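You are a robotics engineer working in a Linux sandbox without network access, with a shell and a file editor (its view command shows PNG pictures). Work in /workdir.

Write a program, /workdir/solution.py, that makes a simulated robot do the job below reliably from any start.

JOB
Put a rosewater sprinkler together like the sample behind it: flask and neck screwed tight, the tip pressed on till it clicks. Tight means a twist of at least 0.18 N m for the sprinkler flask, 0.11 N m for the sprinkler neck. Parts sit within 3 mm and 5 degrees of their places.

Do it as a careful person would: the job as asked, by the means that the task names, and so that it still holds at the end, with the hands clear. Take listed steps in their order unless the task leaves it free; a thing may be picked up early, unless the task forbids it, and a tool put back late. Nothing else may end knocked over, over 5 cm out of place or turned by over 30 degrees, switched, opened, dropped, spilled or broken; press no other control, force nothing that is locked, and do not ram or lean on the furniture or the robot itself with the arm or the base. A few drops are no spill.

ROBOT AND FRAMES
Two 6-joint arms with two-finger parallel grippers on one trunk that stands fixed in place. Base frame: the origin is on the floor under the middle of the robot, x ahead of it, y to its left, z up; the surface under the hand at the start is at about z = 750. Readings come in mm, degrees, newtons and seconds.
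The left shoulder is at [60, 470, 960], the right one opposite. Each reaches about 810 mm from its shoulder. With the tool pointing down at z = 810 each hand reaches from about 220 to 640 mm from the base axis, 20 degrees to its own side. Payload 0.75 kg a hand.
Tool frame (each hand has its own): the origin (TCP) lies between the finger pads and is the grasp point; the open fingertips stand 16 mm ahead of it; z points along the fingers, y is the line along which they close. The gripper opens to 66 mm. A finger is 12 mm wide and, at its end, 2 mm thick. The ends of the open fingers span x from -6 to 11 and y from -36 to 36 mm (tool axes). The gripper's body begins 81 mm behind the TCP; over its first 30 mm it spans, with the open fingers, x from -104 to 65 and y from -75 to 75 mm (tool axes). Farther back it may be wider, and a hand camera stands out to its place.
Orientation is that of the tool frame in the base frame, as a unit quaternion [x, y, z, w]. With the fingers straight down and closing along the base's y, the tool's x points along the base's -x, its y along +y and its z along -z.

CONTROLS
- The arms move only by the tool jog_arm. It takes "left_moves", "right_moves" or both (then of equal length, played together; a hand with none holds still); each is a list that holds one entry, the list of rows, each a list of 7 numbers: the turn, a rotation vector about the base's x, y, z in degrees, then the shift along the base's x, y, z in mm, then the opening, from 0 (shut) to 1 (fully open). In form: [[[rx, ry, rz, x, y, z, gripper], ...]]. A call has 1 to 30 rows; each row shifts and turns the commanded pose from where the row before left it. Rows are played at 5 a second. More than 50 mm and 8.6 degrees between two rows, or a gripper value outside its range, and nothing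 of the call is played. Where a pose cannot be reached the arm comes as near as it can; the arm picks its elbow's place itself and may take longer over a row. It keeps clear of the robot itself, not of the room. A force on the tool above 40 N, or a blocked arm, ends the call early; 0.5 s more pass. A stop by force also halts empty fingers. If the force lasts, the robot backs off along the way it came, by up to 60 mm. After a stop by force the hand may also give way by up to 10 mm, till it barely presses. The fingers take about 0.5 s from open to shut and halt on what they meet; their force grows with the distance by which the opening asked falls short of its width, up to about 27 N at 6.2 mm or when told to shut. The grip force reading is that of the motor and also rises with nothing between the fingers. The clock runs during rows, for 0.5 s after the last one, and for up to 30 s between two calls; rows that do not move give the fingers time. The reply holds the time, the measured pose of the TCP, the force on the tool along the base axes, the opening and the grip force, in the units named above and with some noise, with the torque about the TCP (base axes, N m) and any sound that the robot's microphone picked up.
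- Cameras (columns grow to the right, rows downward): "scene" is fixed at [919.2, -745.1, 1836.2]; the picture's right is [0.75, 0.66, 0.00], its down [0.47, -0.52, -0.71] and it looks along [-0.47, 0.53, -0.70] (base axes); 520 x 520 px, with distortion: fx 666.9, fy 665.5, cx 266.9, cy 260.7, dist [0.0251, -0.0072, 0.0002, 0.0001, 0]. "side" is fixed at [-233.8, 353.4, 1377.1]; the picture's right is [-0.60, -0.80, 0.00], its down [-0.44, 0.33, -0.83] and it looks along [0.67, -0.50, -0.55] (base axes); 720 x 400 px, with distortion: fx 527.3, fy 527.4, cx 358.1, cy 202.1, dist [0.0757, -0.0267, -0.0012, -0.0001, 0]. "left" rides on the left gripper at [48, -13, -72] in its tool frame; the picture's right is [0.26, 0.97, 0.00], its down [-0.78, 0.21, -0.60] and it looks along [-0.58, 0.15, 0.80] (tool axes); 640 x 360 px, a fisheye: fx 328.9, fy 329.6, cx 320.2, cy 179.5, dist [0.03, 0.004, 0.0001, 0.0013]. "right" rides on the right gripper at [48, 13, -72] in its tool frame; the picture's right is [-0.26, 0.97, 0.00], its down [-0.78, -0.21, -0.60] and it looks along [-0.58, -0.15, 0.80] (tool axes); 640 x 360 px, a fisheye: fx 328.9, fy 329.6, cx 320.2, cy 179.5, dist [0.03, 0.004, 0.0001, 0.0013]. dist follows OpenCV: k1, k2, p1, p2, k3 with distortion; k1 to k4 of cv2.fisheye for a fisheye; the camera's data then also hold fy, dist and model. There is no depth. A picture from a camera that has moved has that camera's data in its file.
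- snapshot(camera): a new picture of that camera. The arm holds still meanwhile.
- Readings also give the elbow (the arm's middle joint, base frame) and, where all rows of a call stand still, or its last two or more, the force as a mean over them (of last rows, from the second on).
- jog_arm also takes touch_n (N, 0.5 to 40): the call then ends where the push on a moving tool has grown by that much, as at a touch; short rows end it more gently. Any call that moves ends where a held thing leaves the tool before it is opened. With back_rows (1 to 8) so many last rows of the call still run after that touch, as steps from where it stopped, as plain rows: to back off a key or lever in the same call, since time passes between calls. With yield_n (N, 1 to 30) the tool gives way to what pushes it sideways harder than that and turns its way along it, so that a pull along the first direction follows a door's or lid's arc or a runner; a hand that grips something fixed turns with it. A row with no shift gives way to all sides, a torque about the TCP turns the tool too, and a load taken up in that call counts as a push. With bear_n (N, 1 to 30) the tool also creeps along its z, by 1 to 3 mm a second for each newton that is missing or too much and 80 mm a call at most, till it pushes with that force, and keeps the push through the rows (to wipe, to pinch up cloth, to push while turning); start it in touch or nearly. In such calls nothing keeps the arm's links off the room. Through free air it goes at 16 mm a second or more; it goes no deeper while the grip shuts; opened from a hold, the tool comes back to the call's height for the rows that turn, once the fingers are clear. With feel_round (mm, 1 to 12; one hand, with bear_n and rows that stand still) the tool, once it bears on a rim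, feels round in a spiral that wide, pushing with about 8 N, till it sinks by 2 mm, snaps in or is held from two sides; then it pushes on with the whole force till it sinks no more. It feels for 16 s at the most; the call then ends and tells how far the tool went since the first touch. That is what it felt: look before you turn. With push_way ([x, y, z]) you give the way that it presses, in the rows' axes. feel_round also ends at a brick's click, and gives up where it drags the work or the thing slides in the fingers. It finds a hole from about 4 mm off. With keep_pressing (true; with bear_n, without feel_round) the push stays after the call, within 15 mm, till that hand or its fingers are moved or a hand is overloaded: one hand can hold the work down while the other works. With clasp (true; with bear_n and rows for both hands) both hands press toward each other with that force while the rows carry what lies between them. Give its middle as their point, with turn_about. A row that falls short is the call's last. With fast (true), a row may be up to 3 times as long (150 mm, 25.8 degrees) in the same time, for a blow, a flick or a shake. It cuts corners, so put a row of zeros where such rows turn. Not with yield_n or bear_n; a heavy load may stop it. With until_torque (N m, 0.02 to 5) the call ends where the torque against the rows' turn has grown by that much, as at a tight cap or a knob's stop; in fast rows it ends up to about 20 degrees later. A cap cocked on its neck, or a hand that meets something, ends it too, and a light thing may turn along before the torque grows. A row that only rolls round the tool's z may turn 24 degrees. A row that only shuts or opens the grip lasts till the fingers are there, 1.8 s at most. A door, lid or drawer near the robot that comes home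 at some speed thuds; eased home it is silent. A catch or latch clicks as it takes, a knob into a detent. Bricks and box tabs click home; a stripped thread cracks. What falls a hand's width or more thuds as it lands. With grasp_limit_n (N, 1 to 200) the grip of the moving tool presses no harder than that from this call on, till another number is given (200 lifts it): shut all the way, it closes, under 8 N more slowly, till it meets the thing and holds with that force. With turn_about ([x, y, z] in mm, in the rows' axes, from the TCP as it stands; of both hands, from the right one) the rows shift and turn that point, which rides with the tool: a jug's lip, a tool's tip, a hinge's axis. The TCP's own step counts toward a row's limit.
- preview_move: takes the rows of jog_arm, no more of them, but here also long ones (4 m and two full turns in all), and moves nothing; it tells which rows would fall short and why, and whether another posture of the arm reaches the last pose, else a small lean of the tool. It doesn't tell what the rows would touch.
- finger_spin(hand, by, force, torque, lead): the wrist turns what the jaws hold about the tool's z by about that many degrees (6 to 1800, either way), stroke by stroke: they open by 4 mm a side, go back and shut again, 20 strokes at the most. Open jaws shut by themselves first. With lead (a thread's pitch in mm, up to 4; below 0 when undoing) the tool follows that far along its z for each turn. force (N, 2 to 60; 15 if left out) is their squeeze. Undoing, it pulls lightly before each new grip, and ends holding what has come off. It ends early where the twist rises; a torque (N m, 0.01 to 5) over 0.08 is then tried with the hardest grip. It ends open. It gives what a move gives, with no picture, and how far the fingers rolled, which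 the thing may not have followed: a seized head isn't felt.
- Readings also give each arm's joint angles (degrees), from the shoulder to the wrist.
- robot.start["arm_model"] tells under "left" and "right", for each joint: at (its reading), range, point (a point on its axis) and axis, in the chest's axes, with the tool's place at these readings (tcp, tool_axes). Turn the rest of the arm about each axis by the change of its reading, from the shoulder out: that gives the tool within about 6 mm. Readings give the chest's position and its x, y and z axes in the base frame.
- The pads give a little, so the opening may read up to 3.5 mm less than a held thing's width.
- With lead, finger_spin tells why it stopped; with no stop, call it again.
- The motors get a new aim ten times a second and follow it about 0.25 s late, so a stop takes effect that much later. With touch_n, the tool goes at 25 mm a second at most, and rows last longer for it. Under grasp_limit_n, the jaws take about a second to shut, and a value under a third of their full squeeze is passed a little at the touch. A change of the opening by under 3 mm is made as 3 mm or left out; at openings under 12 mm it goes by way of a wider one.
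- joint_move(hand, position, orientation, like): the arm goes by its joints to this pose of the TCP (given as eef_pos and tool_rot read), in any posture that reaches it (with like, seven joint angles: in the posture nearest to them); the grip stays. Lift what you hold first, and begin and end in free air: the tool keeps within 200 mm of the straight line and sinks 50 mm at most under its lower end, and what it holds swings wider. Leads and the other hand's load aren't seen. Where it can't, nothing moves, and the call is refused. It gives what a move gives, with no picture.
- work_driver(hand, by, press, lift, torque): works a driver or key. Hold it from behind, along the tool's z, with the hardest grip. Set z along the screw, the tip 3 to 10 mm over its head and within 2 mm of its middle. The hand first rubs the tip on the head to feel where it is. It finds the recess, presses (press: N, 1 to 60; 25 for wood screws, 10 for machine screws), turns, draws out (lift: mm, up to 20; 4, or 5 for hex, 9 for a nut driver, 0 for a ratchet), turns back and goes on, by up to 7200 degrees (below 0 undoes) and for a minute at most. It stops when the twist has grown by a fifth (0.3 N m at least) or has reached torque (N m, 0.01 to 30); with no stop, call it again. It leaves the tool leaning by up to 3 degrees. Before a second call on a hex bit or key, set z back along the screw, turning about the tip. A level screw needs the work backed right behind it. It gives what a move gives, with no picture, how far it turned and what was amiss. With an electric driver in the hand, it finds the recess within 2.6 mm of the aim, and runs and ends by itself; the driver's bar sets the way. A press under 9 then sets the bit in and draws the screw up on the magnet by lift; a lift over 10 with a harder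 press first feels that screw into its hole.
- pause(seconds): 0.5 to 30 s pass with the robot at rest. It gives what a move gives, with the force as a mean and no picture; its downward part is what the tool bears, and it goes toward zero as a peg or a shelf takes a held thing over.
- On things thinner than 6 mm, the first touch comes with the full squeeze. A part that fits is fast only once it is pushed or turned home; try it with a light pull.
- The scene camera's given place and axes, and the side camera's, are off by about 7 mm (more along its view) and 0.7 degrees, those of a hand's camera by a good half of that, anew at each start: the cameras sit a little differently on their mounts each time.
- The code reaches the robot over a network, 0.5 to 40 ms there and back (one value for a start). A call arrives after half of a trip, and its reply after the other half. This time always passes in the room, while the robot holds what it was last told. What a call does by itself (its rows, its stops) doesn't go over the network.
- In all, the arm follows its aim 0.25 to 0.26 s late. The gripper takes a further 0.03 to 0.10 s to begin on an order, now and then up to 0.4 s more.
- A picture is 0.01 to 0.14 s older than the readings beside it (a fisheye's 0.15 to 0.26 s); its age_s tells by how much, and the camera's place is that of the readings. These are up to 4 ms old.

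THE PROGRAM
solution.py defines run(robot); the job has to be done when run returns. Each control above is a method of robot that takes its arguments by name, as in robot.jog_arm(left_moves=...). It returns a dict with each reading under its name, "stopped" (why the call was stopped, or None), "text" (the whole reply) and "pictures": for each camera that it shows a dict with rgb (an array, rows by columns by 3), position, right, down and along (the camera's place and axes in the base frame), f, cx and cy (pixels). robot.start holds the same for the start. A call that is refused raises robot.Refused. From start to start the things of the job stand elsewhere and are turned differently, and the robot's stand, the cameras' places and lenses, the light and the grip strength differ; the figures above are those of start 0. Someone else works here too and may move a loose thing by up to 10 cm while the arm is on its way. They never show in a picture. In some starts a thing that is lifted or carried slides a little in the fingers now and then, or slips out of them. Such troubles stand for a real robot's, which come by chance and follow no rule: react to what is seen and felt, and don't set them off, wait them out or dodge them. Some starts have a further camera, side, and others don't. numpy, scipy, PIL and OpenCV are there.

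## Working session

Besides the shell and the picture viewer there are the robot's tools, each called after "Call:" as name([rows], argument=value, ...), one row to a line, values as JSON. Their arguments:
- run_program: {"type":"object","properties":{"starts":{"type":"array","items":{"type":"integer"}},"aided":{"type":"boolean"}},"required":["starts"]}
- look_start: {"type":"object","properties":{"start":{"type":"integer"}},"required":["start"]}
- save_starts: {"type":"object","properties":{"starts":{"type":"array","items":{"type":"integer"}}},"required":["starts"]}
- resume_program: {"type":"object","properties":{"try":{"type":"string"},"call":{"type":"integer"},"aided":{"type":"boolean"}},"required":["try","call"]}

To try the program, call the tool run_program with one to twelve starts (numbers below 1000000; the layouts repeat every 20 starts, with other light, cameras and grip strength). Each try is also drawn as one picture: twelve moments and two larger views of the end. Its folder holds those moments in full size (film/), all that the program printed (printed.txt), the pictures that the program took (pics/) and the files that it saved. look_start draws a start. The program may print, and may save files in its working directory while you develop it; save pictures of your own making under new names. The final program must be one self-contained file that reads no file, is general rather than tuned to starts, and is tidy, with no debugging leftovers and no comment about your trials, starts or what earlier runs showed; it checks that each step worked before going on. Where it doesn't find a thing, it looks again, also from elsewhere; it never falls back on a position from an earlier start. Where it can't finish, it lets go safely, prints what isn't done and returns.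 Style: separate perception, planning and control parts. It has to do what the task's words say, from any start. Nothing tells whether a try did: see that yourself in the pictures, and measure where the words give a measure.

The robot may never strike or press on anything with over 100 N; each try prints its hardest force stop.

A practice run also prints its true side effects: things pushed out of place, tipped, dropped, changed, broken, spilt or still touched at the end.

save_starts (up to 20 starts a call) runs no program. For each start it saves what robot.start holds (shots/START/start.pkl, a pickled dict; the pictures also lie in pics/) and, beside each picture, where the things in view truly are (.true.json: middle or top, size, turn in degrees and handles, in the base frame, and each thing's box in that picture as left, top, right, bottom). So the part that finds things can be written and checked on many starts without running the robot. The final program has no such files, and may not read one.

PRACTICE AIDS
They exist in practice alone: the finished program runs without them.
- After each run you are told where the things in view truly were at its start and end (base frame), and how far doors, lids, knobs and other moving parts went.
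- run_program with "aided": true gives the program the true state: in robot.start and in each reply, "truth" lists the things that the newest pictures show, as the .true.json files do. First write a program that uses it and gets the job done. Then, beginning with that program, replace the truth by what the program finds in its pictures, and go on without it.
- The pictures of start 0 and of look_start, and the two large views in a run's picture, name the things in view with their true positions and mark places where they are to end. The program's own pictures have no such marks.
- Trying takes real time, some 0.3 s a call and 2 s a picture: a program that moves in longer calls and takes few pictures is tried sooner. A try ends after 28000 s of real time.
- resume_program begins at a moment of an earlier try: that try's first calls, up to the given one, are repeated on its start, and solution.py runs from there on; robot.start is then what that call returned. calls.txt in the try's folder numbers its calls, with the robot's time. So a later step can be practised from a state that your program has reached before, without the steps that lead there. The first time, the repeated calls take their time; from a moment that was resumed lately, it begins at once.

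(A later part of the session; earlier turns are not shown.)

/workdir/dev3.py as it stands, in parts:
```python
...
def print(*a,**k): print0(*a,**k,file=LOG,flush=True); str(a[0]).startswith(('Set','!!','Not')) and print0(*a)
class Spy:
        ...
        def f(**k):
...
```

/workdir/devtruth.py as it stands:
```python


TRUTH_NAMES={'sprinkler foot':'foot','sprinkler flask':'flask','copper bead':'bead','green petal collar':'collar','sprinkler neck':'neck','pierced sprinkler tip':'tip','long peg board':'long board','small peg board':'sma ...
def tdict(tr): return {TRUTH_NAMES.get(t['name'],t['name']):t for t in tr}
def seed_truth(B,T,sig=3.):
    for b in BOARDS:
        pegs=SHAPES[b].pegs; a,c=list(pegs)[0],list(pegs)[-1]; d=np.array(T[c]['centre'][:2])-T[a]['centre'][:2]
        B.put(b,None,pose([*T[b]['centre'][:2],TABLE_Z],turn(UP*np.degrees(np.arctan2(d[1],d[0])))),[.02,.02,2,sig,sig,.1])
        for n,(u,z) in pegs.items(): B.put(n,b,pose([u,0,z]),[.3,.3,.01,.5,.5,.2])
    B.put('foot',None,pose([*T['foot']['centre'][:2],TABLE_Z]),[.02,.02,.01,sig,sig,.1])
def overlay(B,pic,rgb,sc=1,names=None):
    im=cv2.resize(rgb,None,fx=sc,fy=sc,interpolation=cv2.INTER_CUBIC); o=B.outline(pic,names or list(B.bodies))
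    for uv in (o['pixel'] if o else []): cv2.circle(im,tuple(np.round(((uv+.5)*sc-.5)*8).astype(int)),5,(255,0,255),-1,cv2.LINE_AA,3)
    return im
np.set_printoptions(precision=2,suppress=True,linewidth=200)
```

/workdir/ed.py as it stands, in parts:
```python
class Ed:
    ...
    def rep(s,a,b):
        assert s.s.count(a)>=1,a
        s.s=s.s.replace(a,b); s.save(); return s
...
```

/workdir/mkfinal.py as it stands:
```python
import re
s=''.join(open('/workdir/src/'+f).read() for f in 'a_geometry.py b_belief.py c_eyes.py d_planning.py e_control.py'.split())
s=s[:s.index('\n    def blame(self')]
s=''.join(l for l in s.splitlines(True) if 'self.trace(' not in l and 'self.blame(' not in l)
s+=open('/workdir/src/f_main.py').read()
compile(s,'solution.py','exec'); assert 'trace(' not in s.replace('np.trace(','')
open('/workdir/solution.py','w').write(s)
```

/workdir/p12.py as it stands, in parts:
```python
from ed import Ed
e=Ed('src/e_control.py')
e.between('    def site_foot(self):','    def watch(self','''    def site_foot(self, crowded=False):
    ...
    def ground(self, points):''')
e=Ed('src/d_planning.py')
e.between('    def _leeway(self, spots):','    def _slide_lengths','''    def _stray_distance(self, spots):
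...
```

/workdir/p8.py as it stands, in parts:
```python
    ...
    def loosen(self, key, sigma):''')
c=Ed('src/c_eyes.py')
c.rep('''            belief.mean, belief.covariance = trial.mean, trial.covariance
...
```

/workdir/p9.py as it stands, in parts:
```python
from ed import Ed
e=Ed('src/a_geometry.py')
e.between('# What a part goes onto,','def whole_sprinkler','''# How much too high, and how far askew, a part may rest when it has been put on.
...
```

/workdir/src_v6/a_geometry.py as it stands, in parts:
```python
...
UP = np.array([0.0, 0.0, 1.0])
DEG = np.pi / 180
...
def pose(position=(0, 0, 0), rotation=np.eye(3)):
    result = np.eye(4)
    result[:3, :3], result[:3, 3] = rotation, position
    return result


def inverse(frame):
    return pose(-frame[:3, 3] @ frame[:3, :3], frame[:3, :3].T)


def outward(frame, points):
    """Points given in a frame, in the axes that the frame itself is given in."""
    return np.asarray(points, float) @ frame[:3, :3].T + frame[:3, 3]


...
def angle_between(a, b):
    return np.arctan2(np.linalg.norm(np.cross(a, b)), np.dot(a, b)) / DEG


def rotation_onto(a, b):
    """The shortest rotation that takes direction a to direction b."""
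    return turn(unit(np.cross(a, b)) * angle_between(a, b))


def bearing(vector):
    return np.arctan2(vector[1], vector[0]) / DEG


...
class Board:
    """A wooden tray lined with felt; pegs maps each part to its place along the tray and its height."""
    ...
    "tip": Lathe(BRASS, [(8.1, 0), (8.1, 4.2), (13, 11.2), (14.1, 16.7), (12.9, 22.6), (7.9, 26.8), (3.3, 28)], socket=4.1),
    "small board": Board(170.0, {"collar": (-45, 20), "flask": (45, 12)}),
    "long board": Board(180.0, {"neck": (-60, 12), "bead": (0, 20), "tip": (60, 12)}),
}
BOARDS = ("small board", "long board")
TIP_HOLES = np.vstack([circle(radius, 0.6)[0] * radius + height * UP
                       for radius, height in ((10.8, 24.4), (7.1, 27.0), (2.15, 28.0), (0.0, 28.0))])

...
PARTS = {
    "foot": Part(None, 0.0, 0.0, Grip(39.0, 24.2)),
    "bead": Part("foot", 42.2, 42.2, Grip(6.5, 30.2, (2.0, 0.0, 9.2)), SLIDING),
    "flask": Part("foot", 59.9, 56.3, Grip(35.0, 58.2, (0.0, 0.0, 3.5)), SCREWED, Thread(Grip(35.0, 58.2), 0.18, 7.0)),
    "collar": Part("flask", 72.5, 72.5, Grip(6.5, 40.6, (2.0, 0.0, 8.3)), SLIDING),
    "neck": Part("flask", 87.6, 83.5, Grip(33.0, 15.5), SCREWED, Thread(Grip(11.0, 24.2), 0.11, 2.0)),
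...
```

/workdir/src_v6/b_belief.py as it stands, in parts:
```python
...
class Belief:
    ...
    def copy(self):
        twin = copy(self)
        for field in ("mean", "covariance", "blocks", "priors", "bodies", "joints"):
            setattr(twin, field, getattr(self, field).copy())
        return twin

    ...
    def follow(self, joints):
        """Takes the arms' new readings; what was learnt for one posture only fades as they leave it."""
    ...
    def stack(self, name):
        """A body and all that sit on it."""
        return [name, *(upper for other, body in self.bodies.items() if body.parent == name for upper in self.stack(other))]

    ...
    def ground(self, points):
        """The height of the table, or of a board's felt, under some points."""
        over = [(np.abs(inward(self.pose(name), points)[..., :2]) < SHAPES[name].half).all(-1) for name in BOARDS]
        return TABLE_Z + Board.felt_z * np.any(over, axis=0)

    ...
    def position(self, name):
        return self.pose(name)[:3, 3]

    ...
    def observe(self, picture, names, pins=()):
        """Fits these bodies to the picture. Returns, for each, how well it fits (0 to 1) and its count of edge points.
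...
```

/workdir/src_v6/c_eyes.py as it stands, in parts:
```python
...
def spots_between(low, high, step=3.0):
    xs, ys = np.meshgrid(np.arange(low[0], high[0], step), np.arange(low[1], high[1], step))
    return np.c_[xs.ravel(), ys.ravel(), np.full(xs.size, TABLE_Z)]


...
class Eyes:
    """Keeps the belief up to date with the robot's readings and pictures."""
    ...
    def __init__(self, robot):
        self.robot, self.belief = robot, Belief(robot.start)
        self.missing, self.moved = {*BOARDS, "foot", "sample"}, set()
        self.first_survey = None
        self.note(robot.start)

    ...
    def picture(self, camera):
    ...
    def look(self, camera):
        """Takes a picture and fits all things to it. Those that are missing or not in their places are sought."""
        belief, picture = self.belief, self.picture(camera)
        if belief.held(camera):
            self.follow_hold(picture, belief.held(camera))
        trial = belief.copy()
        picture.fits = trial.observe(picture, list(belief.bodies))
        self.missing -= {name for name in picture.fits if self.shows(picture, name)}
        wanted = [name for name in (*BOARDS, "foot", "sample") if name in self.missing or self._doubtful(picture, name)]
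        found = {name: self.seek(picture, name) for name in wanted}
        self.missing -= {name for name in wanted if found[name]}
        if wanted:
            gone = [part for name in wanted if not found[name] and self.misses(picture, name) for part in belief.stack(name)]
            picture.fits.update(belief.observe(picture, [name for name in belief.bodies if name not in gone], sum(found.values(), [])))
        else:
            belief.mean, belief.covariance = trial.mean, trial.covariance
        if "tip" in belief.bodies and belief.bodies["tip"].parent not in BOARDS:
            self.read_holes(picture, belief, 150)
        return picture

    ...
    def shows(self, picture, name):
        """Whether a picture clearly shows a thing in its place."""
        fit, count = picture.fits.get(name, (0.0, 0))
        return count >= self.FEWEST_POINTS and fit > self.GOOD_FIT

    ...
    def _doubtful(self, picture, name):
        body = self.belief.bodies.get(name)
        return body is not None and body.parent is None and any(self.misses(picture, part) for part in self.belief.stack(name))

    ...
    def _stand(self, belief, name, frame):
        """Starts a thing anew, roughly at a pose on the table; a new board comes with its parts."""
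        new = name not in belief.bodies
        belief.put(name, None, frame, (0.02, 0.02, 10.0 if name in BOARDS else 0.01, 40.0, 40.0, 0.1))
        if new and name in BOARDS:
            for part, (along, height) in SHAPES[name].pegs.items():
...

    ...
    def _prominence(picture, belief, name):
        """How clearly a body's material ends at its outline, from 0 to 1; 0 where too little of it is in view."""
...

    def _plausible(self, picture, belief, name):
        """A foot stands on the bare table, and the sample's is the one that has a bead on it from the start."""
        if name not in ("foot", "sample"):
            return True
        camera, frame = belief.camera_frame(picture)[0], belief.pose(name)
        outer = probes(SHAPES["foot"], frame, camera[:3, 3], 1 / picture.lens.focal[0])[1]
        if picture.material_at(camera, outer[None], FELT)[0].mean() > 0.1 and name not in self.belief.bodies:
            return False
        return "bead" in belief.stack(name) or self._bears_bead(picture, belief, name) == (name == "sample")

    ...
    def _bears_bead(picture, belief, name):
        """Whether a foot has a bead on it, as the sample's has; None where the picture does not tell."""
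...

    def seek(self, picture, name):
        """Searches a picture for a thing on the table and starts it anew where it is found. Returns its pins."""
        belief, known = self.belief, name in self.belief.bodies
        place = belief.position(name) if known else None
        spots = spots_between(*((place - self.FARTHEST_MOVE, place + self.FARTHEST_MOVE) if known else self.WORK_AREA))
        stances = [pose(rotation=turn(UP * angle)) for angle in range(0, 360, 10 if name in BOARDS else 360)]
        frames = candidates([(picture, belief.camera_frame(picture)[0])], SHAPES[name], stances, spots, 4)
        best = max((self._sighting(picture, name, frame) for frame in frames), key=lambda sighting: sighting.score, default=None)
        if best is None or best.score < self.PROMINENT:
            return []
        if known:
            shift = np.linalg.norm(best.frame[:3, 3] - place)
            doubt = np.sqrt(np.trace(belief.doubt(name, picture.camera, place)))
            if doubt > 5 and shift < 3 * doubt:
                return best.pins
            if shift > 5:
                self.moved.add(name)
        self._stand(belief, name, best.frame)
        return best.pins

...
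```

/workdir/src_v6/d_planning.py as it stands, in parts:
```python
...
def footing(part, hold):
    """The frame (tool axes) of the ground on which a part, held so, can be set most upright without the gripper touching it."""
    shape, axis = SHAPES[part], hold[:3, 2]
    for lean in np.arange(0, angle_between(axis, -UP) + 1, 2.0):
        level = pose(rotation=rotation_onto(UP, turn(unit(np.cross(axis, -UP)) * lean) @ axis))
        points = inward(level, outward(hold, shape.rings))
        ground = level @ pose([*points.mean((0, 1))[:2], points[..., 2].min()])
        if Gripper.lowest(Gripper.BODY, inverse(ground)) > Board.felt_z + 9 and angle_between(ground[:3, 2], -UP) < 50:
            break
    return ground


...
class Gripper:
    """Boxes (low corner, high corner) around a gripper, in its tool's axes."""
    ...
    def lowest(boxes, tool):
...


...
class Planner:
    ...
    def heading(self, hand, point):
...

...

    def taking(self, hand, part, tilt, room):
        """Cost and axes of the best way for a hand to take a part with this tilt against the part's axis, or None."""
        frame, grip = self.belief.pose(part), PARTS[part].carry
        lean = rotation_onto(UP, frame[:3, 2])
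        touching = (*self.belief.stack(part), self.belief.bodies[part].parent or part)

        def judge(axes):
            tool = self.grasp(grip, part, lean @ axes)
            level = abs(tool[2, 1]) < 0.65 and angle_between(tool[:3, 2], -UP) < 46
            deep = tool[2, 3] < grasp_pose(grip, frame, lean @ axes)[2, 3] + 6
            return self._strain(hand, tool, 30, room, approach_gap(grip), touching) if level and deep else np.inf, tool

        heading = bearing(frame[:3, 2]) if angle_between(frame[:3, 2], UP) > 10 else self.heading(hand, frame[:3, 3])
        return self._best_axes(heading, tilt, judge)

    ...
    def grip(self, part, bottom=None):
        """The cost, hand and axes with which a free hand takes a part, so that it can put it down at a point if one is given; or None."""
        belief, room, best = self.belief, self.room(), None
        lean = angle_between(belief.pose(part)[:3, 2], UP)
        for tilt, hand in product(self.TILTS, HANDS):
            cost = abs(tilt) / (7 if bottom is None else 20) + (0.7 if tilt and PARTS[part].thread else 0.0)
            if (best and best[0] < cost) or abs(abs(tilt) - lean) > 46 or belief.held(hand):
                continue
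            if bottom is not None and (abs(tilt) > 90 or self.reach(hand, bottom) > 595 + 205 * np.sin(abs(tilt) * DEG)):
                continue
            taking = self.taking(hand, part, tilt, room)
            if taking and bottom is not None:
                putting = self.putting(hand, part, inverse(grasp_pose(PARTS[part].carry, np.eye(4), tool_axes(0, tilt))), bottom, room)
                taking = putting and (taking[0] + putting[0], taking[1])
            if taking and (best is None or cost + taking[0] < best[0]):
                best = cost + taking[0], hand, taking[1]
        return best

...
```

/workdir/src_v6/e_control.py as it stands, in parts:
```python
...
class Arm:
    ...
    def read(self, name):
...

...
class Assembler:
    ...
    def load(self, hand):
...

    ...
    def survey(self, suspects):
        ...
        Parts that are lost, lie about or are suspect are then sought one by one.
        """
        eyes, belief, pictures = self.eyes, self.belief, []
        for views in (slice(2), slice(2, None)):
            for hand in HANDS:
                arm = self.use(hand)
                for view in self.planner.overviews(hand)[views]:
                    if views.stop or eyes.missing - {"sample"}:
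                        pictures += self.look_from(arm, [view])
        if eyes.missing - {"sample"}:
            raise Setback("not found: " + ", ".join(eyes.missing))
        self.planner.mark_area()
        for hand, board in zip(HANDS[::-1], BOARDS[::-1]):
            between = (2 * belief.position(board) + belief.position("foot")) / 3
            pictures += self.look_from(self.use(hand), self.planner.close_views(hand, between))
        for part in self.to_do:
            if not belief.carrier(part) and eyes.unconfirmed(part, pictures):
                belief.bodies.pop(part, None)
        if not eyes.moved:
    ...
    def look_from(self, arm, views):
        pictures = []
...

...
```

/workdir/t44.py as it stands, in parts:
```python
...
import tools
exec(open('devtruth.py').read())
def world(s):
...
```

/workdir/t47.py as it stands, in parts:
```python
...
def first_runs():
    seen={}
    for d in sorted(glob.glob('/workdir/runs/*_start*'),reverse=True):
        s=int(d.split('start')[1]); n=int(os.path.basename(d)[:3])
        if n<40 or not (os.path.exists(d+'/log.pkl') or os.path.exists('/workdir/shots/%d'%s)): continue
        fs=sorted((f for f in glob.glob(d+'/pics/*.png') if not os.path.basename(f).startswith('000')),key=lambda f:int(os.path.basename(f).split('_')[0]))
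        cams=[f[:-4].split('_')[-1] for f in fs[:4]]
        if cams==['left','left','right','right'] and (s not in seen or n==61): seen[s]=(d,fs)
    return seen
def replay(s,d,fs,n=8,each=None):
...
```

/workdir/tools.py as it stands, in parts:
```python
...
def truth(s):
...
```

```bash
cd /workdir && python - <<'EOF'
import numpy as np
np.set_printoptions(precision=2,suppress=True,linewidth=200)
c=np.load('cues.npy')
# s,k,is_sample,ff,fc,fp,sf,sc,sp,copper,shown,flaskbrass,flaskshown
ok=(c[:,3]>.16)&(c[:,4]>=25)&(c[:,5]>.33)
for nm,m in(('foot',ok&(c[:,2]==0)),('sample as foot',ok&(c[:,2]==1))):
    x=c[m]; print(nm,len(x))
    q=[0,1,5,25,50,75,95,99,100]
    for t,v in(('sample prom',x[:,8]),('sample fit',x[:,6]),('copper(all shown)',x[x[:,10]==1,9]),('flask brass (shown>.5)',x[x[:,12]>.5,11]),('foot prom',x[:,5]),('foot fit',x[:,3])): print('  ',t,len(v),np.percentile(v,q))
x=c[ok&(c[:,2]==1)&(c[:,10]==1)&(c[:,9]<.3)]; print(x)
x=c[ok&(c[:,2]==0)&((c[:,8]>.2)|(c[:,11]>.5))]; print(x)
EOF
```

```text
foot 245
   sample prom 245 [0.05 0.08 0.12 0.15 0.18 0.23 0.29 0.34 0.36]
   sample fit 245 [0.06 0.06 0.07 0.09 0.11 0.14 0.31 0.41 0.45]
   copper(all shown) 201 [0. 0. 0. 0. 0. 0. 0. 0. 0.]
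   flask brass (shown>.5) 200 [0.   0.   0.   0.   0.04 0.12 0.33 0.52 0.6 ]
   foot prom 245 [0.33 0.33 0.36 0.54 0.62 0.67 0.76 0.8  0.82]
   foot fit 245 [0.22 0.23 0.25 0.29 0.33 0.36 0.41 0.43 0.47]
sample as foot 143
   sample prom 143 [0.18 0.2  0.29 0.39 0.43 0.49 0.55 0.58 0.59]
   sample fit 143 [0.18 0.21 0.23 0.25 0.27 0.29 0.33 0.35 0.38]
   copper(all shown) 137 [0.5  0.5  0.73 0.88 1.   1.   1.   1.   1.  ]
   flask brass (shown>.5) 137 [0.92 0.93 0.96 1.   1.   1.   1.   1.   1.  ]
   foot prom 143 [0.33 0.33 0.34 0.36 0.39 0.41 0.47 0.49 0.51]
   foot fit 143 [0.16 0.16 0.17 0.18 0.2  0.23 0.26 0.31 0.38]
[]
[[ 1.    4.    0.   ...  1.    0.    1.  ]
 [ 1.    6.    0.   ...  1.    0.22  1.  ]
 [ 2.    4.    0.   ...  1.    0.06  1.  ]
 ...
 [47.    7.    0.   ...  1.    0.    1.  ]
 [48.    4.    0.   ...  1.    0.    1.  ]
 [48.    6.    0.   ...  0.5   0.6   0.62]]
```

```bash
cd /workdir && cat > t48.py <<'EOF'
from t47 import *
s=59; d='/workdir/runs/061_start59'; fs=sorted(f for f in glob.glob(d+'/pics/*.png') if '/000' not in f)
A,B,E,pics=replay(s,d,fs)
for p,b in zip(pics[4:],('long board','long board','small board','small board')):
    T=B.copy(); T.follow(p.joints); t=T.pose(p.camera); c=outward(t,B.mounts[p.camera][:3,3]); l=t[:3,:3]@[-np.sin(22*DEG),0,np.cos(22*DEG)]
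    aim=c+l*(750-c[2])/l[2]; print(aim.round(),(3*aim-2*B.position(b)).round())
# all candidates for the foot in the first two pictures
seek0=Eyes.seek; sight0=Eyes._sighting
def sight(s,p,n,f):
    r=sight0(s,p,n,f); T=s.belief.copy(); s._stand(T,n,f); fit=T.observe(p,T.stack(n))[n]
    print('   ',n,f[:2,3].round(),'->',T.position(n)[:2].round(),'score %.2f'%r.score,'prom %.2f'%s._prominence(p,T,n),np.round(fit,2),s._bears_bead(p,T,n) if n in('foot','sample') else ''); return r
Eyes._sighting=sight
replay(s,d,fs,2,lambda A,p:print(A.eyes.missing))
EOF
export OMP_NUM_THREADS=1; python t48.py
```

```text
[497.  37. 750.] [781. 348. 750.]
[494.  45. 750.] [773. 372. 750.]
[555. 275. 750.] [785. 380. 750.]
[550. 278. 750.] [771. 388. 750.]
    small board [ 344. -132.] -> [ 333. -138.] score 0.15 prom 0.86 [ 0.29 71.  ] 
    small board [ 344. -132.] -> [ 339. -132.] score 0.15 prom 0.84 [ 0.33 74.  ] 
    small board [ 335. -183.] -> [ 325. -199.] score 0.04 prom 0.58 [ 0.17 55.  ] 
    small board [ 335. -183.] -> [ 330. -183.] score 0.07 prom 0.64 [ 0.23 70.  ] 
    long board [ 344. -135.] -> [ 350. -124.] score 0.16 prom 0.94 [ 0.34 82.  ] 
    long board [ 344. -135.] -> [ 352. -119.] score 0.61 prom 0.94 [ 0.35 91.  ] 
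    long board [ 335. -183.] -> [ 347. -123.] score 0.61 prom 0.94 [ 0.35 91.  ] 
    long board [ 335. -183.] -> [ 317. -170.] score 0.04 prom 0.78 [ 0.25 79.  ] 
    foot [434. 264.] -> [446. 262.] score 0.00 prom 0.48 [ 0.14 84.  ] False
    foot [662. 321.] -> [672. 321.] score 0.00 prom 0.35 [ 0.15 70.  ] False
    foot [773. 360.] -> [777. 360.] score 0.00 prom 0.39 [ 0.16 55.  ] False
    foot [ 341. -213.] -> [ 332. -217.] score 0.00 prom 0.23 [ 0.17 21.  ] False
    sample [572. 294.] -> [609. 314.] score 0.52 prom 0.52 [  0.3 156. ] True
    sample [662. 321.] -> [668. 328.] score 0.00 prom 0.20 [  0.1 126. ] False
    sample [539. 285.] -> [545. 288.] score 0.00 prom 0.27 [  0.1 181. ] True
    sample [770. 360.] -> [790. 362.] score 0.00 prom 0.23 [  0.1 107. ] False
{'small board', 'foot'}
    small board [ 350. -114.] -> [ 351. -110.] score 0.16 prom 0.87 [ 0.38 67.  ] 
    small board [ 350. -114.] -> [ 351. -110.] score -0.03 prom 0.87 [ 0.41 68.  ] 
    small board [443. 228.] -> [441. 226.] score 0.73 prom 0.81 [ 0.39 86.  ] 
    small board [443. 228.] -> [441. 227.] score 0.01 prom 0.81 [ 0.32 89.  ] 
    foot [461.  60.] -> [464.  61.] score 0.59 prom 0.59 [ 0.3 82. ] False
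    foot [473. 303.] -> [473. 302.] score 0.00 prom 0.46 [ 0.21 22.  ] False
    foot [614. 309.] -> [616. 311.] score 0.00 prom 0.33 [0.3 6. ] None
    foot [ 344. -189.] -> [ 345. -191.] score 0.00 prom 0.26 [ 0.18 37.  ] False
set()
```

```bash
cd /workdir && cat ed.py && python - <<'EOF'
from ed import Ed
e=Ed('src/a_geometry.py')
e.rep('''BOARDS = ("small board", "long board")
''','''BOARDS = ("small board", "long board")
STANDING = (*BOARDS, "sample", "foot")
''')
getattr(e,'save',lambda:0)()
e=Ed('src/c_eyes.py')
e.rep('''self.missing, self.moved = {*BOARDS, "foot", "sample"}, set()''','''self.missing, self.moved = set(STANDING), set()''')
e.rep('''        """Takes a picture and fits all things to it. Those that are missing or not in their places are sought."""
''','''        """Takes a picture and fits all things to it. Those that are missing or not in their places are sought.

        A thing that has been sighted still counts as missing till another picture shows it in the same place.
        """
''')
e.rep('''        self.missing -= {name for name in picture.fits if self.shows(picture, name)}
        wanted = [name for name in (*BOARDS, "foot", "sample") if name in self.missing or self._doubtful(picture, name)]
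        found = {name: self.seek(picture, name) for name in wanted}
        self.missing -= {name for name in wanted if found[name]}
''','''        self.missing -= {name for name in self.missing if self.shows(picture, name) and self._prominence(picture, trial, name) > self.PROMINENT}
        wanted = [name for name in STANDING if name in self.missing or self._doubtful(picture, name)]
        found = {name: self.seek(picture, name) for name in wanted}
''')
e.rep('''        belief, known = self.belief, name in self.belief.bodies
        place = belief.position(name) if known else None
        spots = spots_between(*((place - self.FARTHEST_MOVE, place + self.FARTHEST_MOVE) if known else self.WORK_AREA))
''','''        belief, known = self.belief, name in self.belief.bodies
        place = belief.position(name) if known else None
        spots = spots_between(*(self.WORK_AREA if name in self.missing else (place - self.FARTHEST_MOVE, place + self.FARTHEST_MOVE)))
''')
e.rep('''SHAPES[name], stances, spots, 4)''','''SHAPES[name], stances, spots, 6)''')
e.rep('''            if doubt > 5 and shift < 3 * doubt:
                return best.pins
''','''            if shift < max(3 * doubt, 5):
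                self.missing.discard(name)
            if doubt > 5 and shift < 3 * doubt:
                return best.pins
''')
e.rep('''and name not in self.belief.bodies:''','''and name in self.missing:''')
getattr(e,'save',lambda:0)()
e=Ed('src/e_control.py')
e.rep('''                        pictures += self.look_from(arm, [view])
        if eyes.missing''','''                        pictures += self.look_from(arm, [view])
            eyes.missing |= {name for name in STANDING if not any(eyes.shows(picture, part) for picture in pictures for part in belief.stack(name))}
        if eyes.missing''')
getattr(e,'save',lambda:0)()
EOF
diff -r src src_v6
```

```text
class Ed:
    def __init__(s,p): s.p='/workdir/'+p; s.s=open(s.p).read()
    def rep(s,a,b):
        assert s.s.count(a)>=1,a
        s.s=s.s.replace(a,b); s.save(); return s
    def between(s,a,b,new):
        i=s.s.index(a); j=s.s.index(b,i) if b else len(s.s); s.s=s.s[:i]+new+s.s[j:]; s.save(); return s
    def save(s): open(s.p,'w').write(s.s)
diff -r src/a_geometry.py src_v6/a_geometry.py
370d369
< STANDING = (*BOARDS, "sample", "foot")
diff -r src/c_eyes.py src_v6/c_eyes.py
82c82
<         self.missing, self.moved = set(STANDING), set()
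---
>         self.missing, self.moved = {*BOARDS, "foot", "sample"}, set()
101,104c101
<         """Takes a picture and fits all things to it. Those that are missing or not in their places are sought.
< 
<         A thing that has been sighted still counts as missing till another picture shows it in the same place.
<         """
---
>         """Takes a picture and fits all things to it. Those that are missing or not in their places are sought."""
110,111c107,108
<         self.missing -= {name for name in self.missing if self.shows(picture, name) and self._prominence(picture, trial, name) > self.PROMINENT}
<         wanted = [name for name in STANDING if name in self.missing or self._doubtful(picture, name)]
---
>         self.missing -= {name for name in picture.fits if self.shows(picture, name)}
>         wanted = [name for name in (*BOARDS, "foot", "sample") if name in self.missing or self._doubtful(picture, name)]
112a110
>         self.missing -= {name for name in wanted if found[name]}
267c265
<         if picture.material_at(camera, outer[None], FELT)[0].mean() > 0.1 and name in self.missing:
---
>         if picture.material_at(camera, outer[None], FELT)[0].mean() > 0.1 and name not in self.belief.bodies:
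284c282
<         spots = spots_between(*(self.WORK_AREA if name in self.missing else (place - self.FARTHEST_MOVE, place + self.FARTHEST_MOVE)))
---
>         spots = spots_between(*((place - self.FARTHEST_MOVE, place + self.FARTHEST_MOVE) if known else self.WORK_AREA))
286c284
<         frames = candidates([(picture, belief.camera_frame(picture)[0])], SHAPES[name], stances, spots, 6)
---
>         frames = candidates([(picture, belief.camera_frame(picture)[0])], SHAPES[name], stances, spots, 4)
293,294d290
<             if shift < max(3 * doubt, 5):
<                 self.missing.discard(name)
diff -r src/e_control.py src_v6/e_control.py
209d208
<             eyes.missing |= {name for name in STANDING if not any(eyes.shows(picture, part) for picture in pictures for part in belief.stack(name))}
```

```bash
cd /workdir && cat > t49.py <<'EOF'
from t47 import *
import time
exec(open('devtruth.py').read())
if len(sys.argv)>3: Eyes.GOOD_FIT=.12; Eyes.PROMINENT=.25
for s,(d,fs) in sorted(first_runs().items()):
    if not int(sys.argv[1])<=s<=int(sys.argv[2]): continue
    T=tdict(tools.truth(s%20).values()); hist=[]; t=time.time()
    def each(A,p): hist.append(''.join((n[0] if n!='sample' else 'S') if n in A.belief.bodies else '-' for n in STANDING if n in A.eyes.missing))
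    A,B,E,pics=replay(s,d,fs,4,each)
    print(s,hist,E.moved or '',{n[:4]:int(np.linalg.norm(B.position(n)[:2]-T[n]['centre'][:2])) for n in STANDING if n in T and n in B.bodies},'%.0fs'%(time.time()-t),flush=True)
EOF
export OMP_NUM_THREADS=1; timeout 575 python t49.py 0 200
```

```text
1 ['s-S-', '-Sf', 'lSf', '']  {'smal': 3, 'long': 2, 'samp': 2, 'foot': 3} 11s
2 ['slSf', 'S', 'S', 'S']  {'smal': 5, 'long': 6, 'samp': 6, 'foot': 5} 7s
3 ['slS-', 'f', 'f', '']  {'smal': 5, 'long': 8, 'samp': 11, 'foot': 8} 6s
4 ['s-S-', '-f', 'lf', '']  {'smal': 4, 'long': 3, 'samp': 2, 'foot': 4} 9s
5 ['s-S-', '-f', 'lf', '']  {'smal': 11, 'long': 9, 'samp': 14, 'foot': 10} 8s
6 ['s-Sf', '-', '-', 'l']  {'smal': 5, 'long': 6, 'samp': 10, 'foot': 4} 9s
7 ['-lS-', '-f', '-', 's']  {'smal': 2, 'long': 0, 'samp': 3, 'foot': 1} 10s
8 ['s-S-', '-f', 'lf', '']  {'smal': 5, 'long': 4, 'samp': 9, 'foot': 5} 7s
9 ['s--f', '--', '--', 'l-']  {'smal': 3, 'long': 4, 'foot': 4} 9s
10 ['s-S-', '-Sf', 'lSf', 'S']  {'smal': 3, 'long': 4, 'samp': 5, 'foot': 5} 10s
11 ['s--f', '--', '--', 'lS']  {'smal': 2, 'long': 5, 'samp': 5, 'foot': 4} 9s
12 ['--Sf', 's-S', 'lS', 'S']  {'smal': 3, 'long': 3, 'samp': 9, 'foot': 2} 9s
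13 ['s-Sf', '-S', '-S', 'lS']  {'smal': 4, 'long': 1, 'samp': 4, 'foot': 3} 10s
14 ['s-S-', '-f', 'l', '']  {'smal': 6, 'long': 4, 'samp': 7, 'foot': 5} 7s
15 ['s-Sf', '-S', '-S', 'l']  {'smal': 5, 'long': 4, 'samp': 4, 'foot': 5} 11s
16 ['s-Sf', '-S', 'lS', '']  {'smal': 5, 'long': 4, 'samp': 7, 'foot': 5} 8s
17 ['s-Sf', '-S', 'lS', 'S']  {'smal': 1, 'long': 0, 'samp': 3, 'foot': 0} 8s
18 ['slS-', 'f', '', '']  {'smal': 5, 'long': 6, 'samp': 8, 'foot': 6} 5s
19 ['slS-', 'Sf', 'Sf', 'S']  {'smal': 8, 'long': 7, 'samp': 9, 'foot': 7} 7s
20 ['slS-', 'f', 'f', '']  {'smal': 2, 'long': 5, 'samp': 2, 'foot': 3} 6s
21 ['slS-', 'Sf', 'Sf', '']  {'smal': 1, 'long': 3, 'samp': 0, 'foot': 2} 6s
22 ['slS-', 'Sf', 'Sf', 'S']  {'smal': 5, 'long': 5, 'samp': 6, 'foot': 5} 7s
23 ['slS-', 'f', 'f', '']  {'smal': 4, 'long': 8, 'samp': 9, 'foot': 7} 5s
24 ['s-S-', '-f', 'lf', '']  {'smal': 4, 'long': 3, 'samp': 3, 'foot': 4} 8s
25 ['s-S-', '-f', 'lf', '']  {'smal': 9, 'long': 7, 'samp': 10, 'foot': 7} 7s
26 ['slSf', 'S', 'S', '']  {'smal': 4, 'long': 5, 'samp': 9, 'foot': 3} 5s
27 ['-lS-', '-f', '-', 's']  {'smal': 1, 'long': 0, 'samp': 2, 'foot': 0} 10s
28 ['s-S-', '-f', 'l', '']  {'smal': 5, 'long': 4, 'samp': 10, 'foot': 5} 6s
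29 ['s--f', '--', '--', 'l-']  {'smal': 4, 'long': 5, 'foot': 4} 9s
30 ['s-S-', '-Sf', 'lSf', '']  {'smal': 3, 'long': 5, 'samp': 5, 'foot': 5} 8s
31 ['s-Sf', '-S', '-S', 'l']  {'smal': 2, 'long': 4, 'samp': 5, 'foot': 3} 8s
32 ['s-Sf', '-S', 'lS', 'S']  {'smal': 0, 'long': 1, 'samp': 5, 'foot': 0} 9s
33 ['s-Sf', '-S', '-S', 'lS']  {'smal': 5, 'long': 1, 'samp': 6, 'foot': 3} 11s
34 ['s-S-', '-f', 'l', '']  {'smal': 5, 'long': 3, 'samp': 7, 'foot': 4} 7s
35 ['s-Sf', '-S', '-S', 'lS']  {'smal': 5, 'long': 3, 'samp': 6, 'foot': 5} 10s
36 ['s-Sf', '-S', '-S', 'l']  {'smal': 6, 'long': 5, 'samp': 8, 'foot': 5} 10s
37 ['s-Sf', '-S', 'lS', 'S']  {'smal': 0, 'long': 1, 'samp': 4, 'foot': 0} 8s
38 ['s-S-', '-f', 'lf', '']  {'smal': 5, 'long': 6, 'samp': 10, 'foot': 6} 9s
39 ['slS-', 'Sf', 'Sf', 'S']  {'smal': 7, 'long': 6, 'samp': 8, 'foot': 6} 8s
40 ['s-S-', 'lf', 'f', '']  {'smal': 4, 'long': 6, 'samp': 3, 'foot': 4} 7s
41 ['s-S-', '-Sf', 'lSf', '']  {'smal': 3, 'long': 1, 'samp': 2, 'foot': 1} 9s
42 ['slSf', 'S', 'S', 'S']  {'smal': 6, 'long': 6, 'samp': 6, 'foot': 5} 6s
43 ['slS-', 'f', 'f', '']  {'smal': 4, 'long': 8, 'samp': 10, 'foot': 7} 6s
44 ['s-S-', 'lf', '', '']  {'smal': 7, 'long': 4, 'samp': 5, 'foot': 5} 6s
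45 ['s-S-', '-f', 'lf', '']  {'smal': 9, 'long': 8, 'samp': 11, 'foot': 8} 7s
46 ['slSf', 'S', 'S', '']  {'smal': 2, 'long': 4, 'samp': 7, 'foot': 2} 6s
47 ['-lS-', '-f', '-', 's']  {'smal': 2, 'long': 0, 'samp': 3, 'foot': 1} 11s
48 ['s-S-', '-f', 'lf', '']  {'smal': 5, 'long': 5, 'samp': 10, 'foot': 6} 7s
49 ['s--f', '--', '--', 'l-']  {'smal': 2, 'long': 4, 'foot': 2} 10s
50 ['s-S-', '-Sf', 'lSf', 'S']  {'smal': 3, 'long': 4, 'samp': 6, 'foot': 6} 10s
51 ['s-Sf', '-S', '-S', 'l']  {'smal': 3, 'long': 4, 'samp': 9, 'foot': 4} 8s
52 ['slSf', 'S', 'S', 'S']  {'smal': 2, 'long': 2, 'samp': 8, 'foot': 2} 6s
53 ['s-Sf', '-S', 'lS', 'S']  {'smal': 5, 'long': 0, 'samp': 6, 'foot': 3} 8s
54 ['s-S-', '-f', 'l', '']  {'smal': 6, 'long': 4, 'samp': 7, 'foot': 5} 6s
55 ['s-Sf', '-S', '-S', 'l']  {'smal': 5, 'long': 3, 'samp': 6, 'foot': 5} 10s
56 ['s-Sf', '-S', '-S', 'l']  {'smal': 4, 'long': 5, 'samp': 6, 'foot': 4} 9s
57 ['s-Sf', '-S', 'lS', 'S']  {'smal': 2, 'long': 2, 'samp': 5, 'foot': 3} 8s
58 ['slS-', 'f', 'f', '']  {'smal': 5, 'long': 6, 'samp': 8, 'foot': 7} 6s
59 ['slS-', 'Sf', 'Sf', 'S']  {'smal': 8, 'long': 7, 'samp': 10, 'foot': 8} 7s
```

```bash
cd /workdir && python - <<'EOF'
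from ed import Ed
e=Ed('src/c_eyes.py')
e.rep('''        A thing that has been sighted still counts as missing till another picture shows it in the same place.
''','''        Any brass ball may pass for the foot, so that counts as missing till a second picture shows it in the same place.
''')
e.rep('''        found = {name: self.seek(picture, name) for name in wanted}
''','''        found = {name: self.seek(picture, name) for name in wanted}
        self.missing -= {name for name in wanted if found[name] and name != "foot"}
''')
e=Ed('src/e_control.py')
e.rep('''            eyes.missing |= {name for name in STANDING if not any(eyes.shows(picture, part) for picture in pictures for part in belief.stack(name))}
''','''            eyes.missing |= {name for name in (*BOARDS, "foot")
                             if not any(eyes.shows(picture, part) for picture, part in product(pictures, belief.stack(name)))}
''')
EOF
export OMP_NUM_THREADS=1; timeout 575 python t49.py 40 59 loose;  timeout 575 python t49.py 50 59
```

```text
40 ['-', 'f', 'f', '']  {'smal': 2, 'long': 4, 'samp': 2, 'foot': 3} 7s
41 ['--', '-f', 'f', '']  {'smal': 3, 'long': 1, 'samp': 2, 'foot': 1} 8s
42 ['f', '', '', '']  {'smal': 6, 'long': 6, 'samp': 6, 'foot': 5} 5s
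43 ['-', 'f', 'f', '']  {'smal': 4, 'long': 8, 'samp': 10, 'foot': 7} 5s
44 ['--', 'f', '', '']  {'smal': 7, 'long': 4, 'samp': 5, 'foot': 5} 6s
45 ['--', '-f', 'f', '']  {'smal': 9, 'long': 8, 'samp': 11, 'foot': 8} 7s
46 ['f', '', '', '']  {'smal': 2, 'long': 4, 'samp': 7, 'foot': 2} 4s
47 ['-', 'f', '', '']  {'smal': 3, 'long': 1, 'samp': 2, 'foot': 1} 5s
48 ['--', '-f', 'f', '']  {'smal': 5, 'long': 5, 'samp': 10, 'foot': 6} 6s
49 ['-f', '-', '-', '']  {'smal': 3, 'long': 4, 'samp': 4, 'foot': 3} 9s
50 ['--', '-f', 'f', '']  {'smal': 3, 'long': 4, 'samp': 6, 'foot': 6} 8s
51 ['-f', '-', '-', '']  {'smal': 3, 'long': 4, 'samp': 9, 'foot': 4} 7s
52 ['f', '', '', '']  {'smal': 2, 'long': 2, 'samp': 8, 'foot': 2} 5s
53 ['-f', '-', '', '']  {'smal': 5, 'long': 0, 'samp': 6, 'foot': 3} 7s
54 ['--', '-f', '', '']  {'smal': 6, 'long': 4, 'samp': 7, 'foot': 5} 6s
55 ['-f', '-', '', '']  {'smal': 6, 'long': 3, 'samp': 8, 'foot': 5} 8s
56 ['-f', '-', '-', '']  {'smal': 4, 'long': 5, 'samp': 6, 'foot': 4} 8s
57 ['-f', '-', '', '']  {'smal': 2, 'long': 2, 'samp': 5, 'foot': 3} 7s
58 ['-', 'f', 'f', '']  {'smal': 5, 'long': 6, 'samp': 8, 'foot': 7} 6s
59 ['-', 'f', 'f', '']  {'smal': 8, 'long': 7, 'samp': 10, 'foot': 8} 6s
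50 ['--', '-f', 'f', '']  {'smal': 3, 'long': 4, 'samp': 6, 'foot': 6} 8s
51 ['-f', '-', '-', '']  {'smal': 3, 'long': 4, 'samp': 9, 'foot': 4} 7s
52 ['f', '', '', '']  {'smal': 2, 'long': 2, 'samp': 8, 'foot': 2} 5s
53 ['-f', '-', '', '']  {'smal': 5, 'long': 0, 'samp': 6, 'foot': 3} 7s
54 ['--', '-f', '', '']  {'smal': 6, 'long': 4, 'samp': 7, 'foot': 5} 6s
55 ['-f', '-', '-', '']  {'smal': 5, 'long': 3, 'samp': 6, 'foot': 5} 9s
56 ['-f', '-', '-', '']  {'smal': 4, 'long': 5, 'samp': 6, 'foot': 4} 8s
57 ['-f', '-', '', '']  {'smal': 2, 'long': 2, 'samp': 5, 'foot': 3} 7s
58 ['-', 'f', 'f', '']  {'smal': 5, 'long': 6, 'samp': 8, 'foot': 7} 6s
59 ['-', 'f', 'f', '']  {'smal': 8, 'long': 7, 'samp': 10, 'foot': 8} 6s
```

```bash
cd /workdir && cat t45.py && python - <<'EOF'
from ed import Ed
e=Ed('src/d_planning.py')
e.rep('''        if Gripper.lowest(Gripper.BODY, inverse(ground)) > Board.felt_z + 9 and angle_between(ground[:3, 2], -UP) < 50:
''','''        level_fingers = abs(ground[1, 2]) < 0.25 and angle_between(ground[:3, 2], -UP) < 50
        if level_fingers and Gripper.lowest(Gripper.BODY, inverse(ground)) > Board.felt_z + 9:
''')
e.rep('''    def taking(self, hand, part, tilt, room):
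        """Cost and axes of the best way for a hand to take a part with this tilt against the part's axis, or None."""
        frame, grip = self.belief.pose(part), PARTS[part].carry
        lean = rotation_onto(UP, frame[:3, 2])
''','''    def taking(self, hand, part, axis, tilt, room):
        """Cost and axes of the best way for a hand to take a part with this tilt against an axis, or None."""
        frame, grip = self.belief.pose(part), PARTS[part].carry
        lean = rotation_onto(UP, axis)
''')
e.rep('''        heading = bearing(frame[:3, 2]) if angle_between(frame[:3, 2], UP) > 10 else self.heading(hand, frame[:3, 3])
''','''        heading = bearing(axis) if angle_between(axis, UP) > 10 else self.heading(hand, frame[:3, 3])
''')
e.rep('''        """The cost, hand and axes with which a free hand takes a part, so that it can put it down at a point if one is given; or None."""
        belief, room, best = self.belief, self.room(), None
        lean = angle_between(belief.pose(part)[:3, 2], UP)
''','''        """The cost, hand and axes with which a free hand takes a part, so that it can put it down at a point if one is given; or None.

        The fingers close across the part's axis. Just to be moved, the tip may also be taken like a ball.
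        """
        best = self._grip_across(part, self.belief.pose(part)[:3, 2], bottom)
        return self._grip_across(part, UP, None) if best is None and bottom is None and part == "tip" else best

    def _grip_across(self, part, axis, bottom):
        belief, room, best, lean = self.belief, self.room(), None, angle_between(axis, UP)
''')
e.rep('''            taking = self.taking(hand, part, tilt, room)
''','''            taking = self.taking(hand, part, axis, tilt, room)
''')
EOF
grep -n "taking(" src/*.py t45.py e2*.py
```

```text
# offline: simulate standing up a dropped tip beside the nearly whole sprinkler
from t44 import *
import time,sys
part=sys.argv[1]; rng=np.random.default_rng(int(sys.argv[2]))
FAC={'tip':[(0,27),(66,71),(76,88),(101,120),(140,150),(158,169),(179.9,181)],'flask':[(0,15),(34,45),(66,80),(93,100),(108,181)],'neck':[(0,17),(93,181)]}[part]
def lay(spot,axis):
    l=angle_between(axis,UP); l=next(a for a,b in FAC if l<b); ax=turn(UP*bearing(axis))@turn([0,l,0])@UP
    B.put(part,None,shifted(resting(SHAPES[part],ax),[*spot[:2],B.ground(spot)]),A.ON_TABLE)
for s in range(20):
    A,B,P,T=world(s); w=P.slide()
    if w and np.linalg.norm(w[-1]-B.position('foot'))>10: B.put('foot',None,pose(w[-1]),A.ON_TABLE)
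    for q in list(PARTS)[1:list(PARTS).index(part)]: A.seat(q,PARTS[q].home)
    while 1:
        spot=B.position('foot')+np.r_[rng.normal(0,110,2),0]; spot[2]=TABLE_Z; g=B.ground(spot+circle(1,1)[0]*(16 if part=='tip' else 45))
        if spot[0]>P.table_edge+10 and np.linalg.norm(spot-B.position('foot'))>(48 if part=='tip' else 85) and np.ptp(g)==0: break
    l0=rng.choice([66,76,101,158,179.9] if part=='tip' else [93,108]); lay(spot,turn(UP*rng.uniform(0,360))@turn([0,l0,0])@UP); out=[]; t=time.time()
    for go in range(6):
        d=P.grip(part,A.destination(part))
        if d and (part!='tip' or A.lean(part)<10 or go==5): out.append('DONE %.1f'%d[0] if go<5 else 'direct'); break
        g=P.grip(part)
        if not g:
            w=P.slide()
            if w and np.linalg.norm(w[-1]-B.position('foot'))>10: B.put('foot',None,pose(w[-1]),A.ON_TABLE); out.append('slide')
            g=P.grip(part)
            if not g: out.append('NOGRIP'); break
        _,hand,axes=g; tool=P.grasp(PARTS[part].carry,part,axes); home=B.joints[hand]; B.joints[hand]=P.posture(hand,tool); B.hand_over(part,hand,A.IN_HAND)
        pl=P.spare_place(hand,part)
        if pl is None: out.append('NOSPOT'); break
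        hold=B.relative(part,hand); goal=holding_pose(footing(part,hold),*pl); f=goal@hold
        out.append('%s h%d r%.1f>%d (%d,%d) r%.1f'%(hand[0],angle_between(hold[:3,2],-UP),P.room().risk(tool),angle_between(f[:3,2],UP),*pl[0][:2],P.room().risk(goal))); B.joints[hand]=home; lay(pl[0],f[:3,2])
    print(s,'%d'%l0,(spot-0)[:2].round(),' | '.join(out),'%.0fs'%(time.time()-t),flush=True)
src/d_planning.py:253:    def taking(self, hand, part, axis, tilt, room):
src/d_planning.py:301:            taking = self.taking(hand, part, axis, tilt, room)
e25.py:18:            opts=[o for o in (P.taking(hand,'tip',t,room) for t in (0,20,-20,32,-32)) if o]
```

```bash
cd /workdir && export OMP_NUM_THREADS=1 && sed -i 's/rng.normal(0,110,2)/rng.normal(0,float(sys.argv[3]) if len(sys.argv)>3 else 110,2)/' t45.py && timeout 570 python t45.py tip 5 170
```

```text
0 179 [311. 120.] l h149 r0.0>107 (293,276) r0.0 | l h104 r0.0>67 (293,276) r0.0 | l h61 r1.6>23 (293,276) r0.0 | DONE 1.1 8s
1 66 [260. -85.] r h52 r0.0>13 (426,-65) r0.0 | DONE 2.0 8s
2 158 [609. 110.] l h119 r7.3>83 (447,36) r0.0 | r h43 r0.6>5 (432,-8) r0.6 | DONE 1.4 10s
3 76 [568.   0.] l h105 r8.2>59 (413,-1) r2.6 | r h28 r0.0>0 (413,-1) r0.0 | DONE 1.3 6s
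4 179 [324. -85.] r h144 r0.0>107 (450,44) r0.0 | l h62 r0.0>23 (450,44) r0.0 | DONE 1.0 16s
5 76 [582.  93.] l h81 r3.8>67 (356,120) r0.0 | l h52 r0.0>13 (371,165) r0.0 | DONE 2.8 12s
6 101 [ 373. -121.] r h62 r1.2>23 (326,-102) r0.0 | DONE 1.2 6s
7 101 [256. 233.] l h101 r0.0>85 (422,9) r0.0 | r h75 r2.3>35 (257,-140) r0.0 | r h74 r0.0>35 (257,-170) r0.2 | r h75 r1.2>35 (257,-170) r0.2 | r h75 r1.2>35 (257,-170) r0.2 | direct 18s
8 76 [645.  18.] NOGRIP 4s
9 158 [546. 284.] l h164 r9.2>127 (322,-6) r1.0 | r h119 r0.0>81 (322,38) r0.0 | l h61 r0.0>21 (322,-6) r1.9 | DONE 0.0 5s
10 66 [330.  67.] l h51 r0.0>11 (453,-27) r0.0 | DONE 1.6 6s
11 66 [587.  -7.] l h27 r7.7>0 (461,144) r0.0 | DONE 1.5 2s
12 66 [368.  28.] r h35 r0.0>0 (303,-98) r0.0 | DONE 1.3 3s
13 179 [341.   8.] r h150 r0.0>107 (292,-58) r0.0 | r h105 r0.0>67 (292,-103) r0.1 | r h52 r0.0>13 (292,-133) r0.0 | DONE 2.0 13s
14 158 [702.  20.] NOGRIP 8s
15 66 [376. -31.] r h62 r0.0>17 (448,105) r0.0 | DONE 0.4 4s
16 76 [368. 276.] l h44 r0.4>3 (342,259) r0.0 | DONE 0.0 2s
17 101 [ 674. -256.] r h75 r15.1>35 (478,10) r0.0 | l h35 r0.9>0 (478,-4) r0.0 | DONE 1.4 9s
18 179 [ 294. -223.] r h150 r0.0>107 (304,-294) r0.0 | r h104 r0.0>67 (304,-294) r0.0 | r h62 r0.2>21 (304,-294) r0.0 | DONE 1.2 12s
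19 158 [412. -29.] r h164 r0.0>121 (458,64) r0.0 | l h119 r1.3>83 (338,199) r0.0 | l h61 r0.0>23 (338,199) r0.0 | DONE 0.2 14s
```

```bash
cd /workdir && python mkfinal.py && cp solution.py final_v3.py
```

```text
(no output)
```

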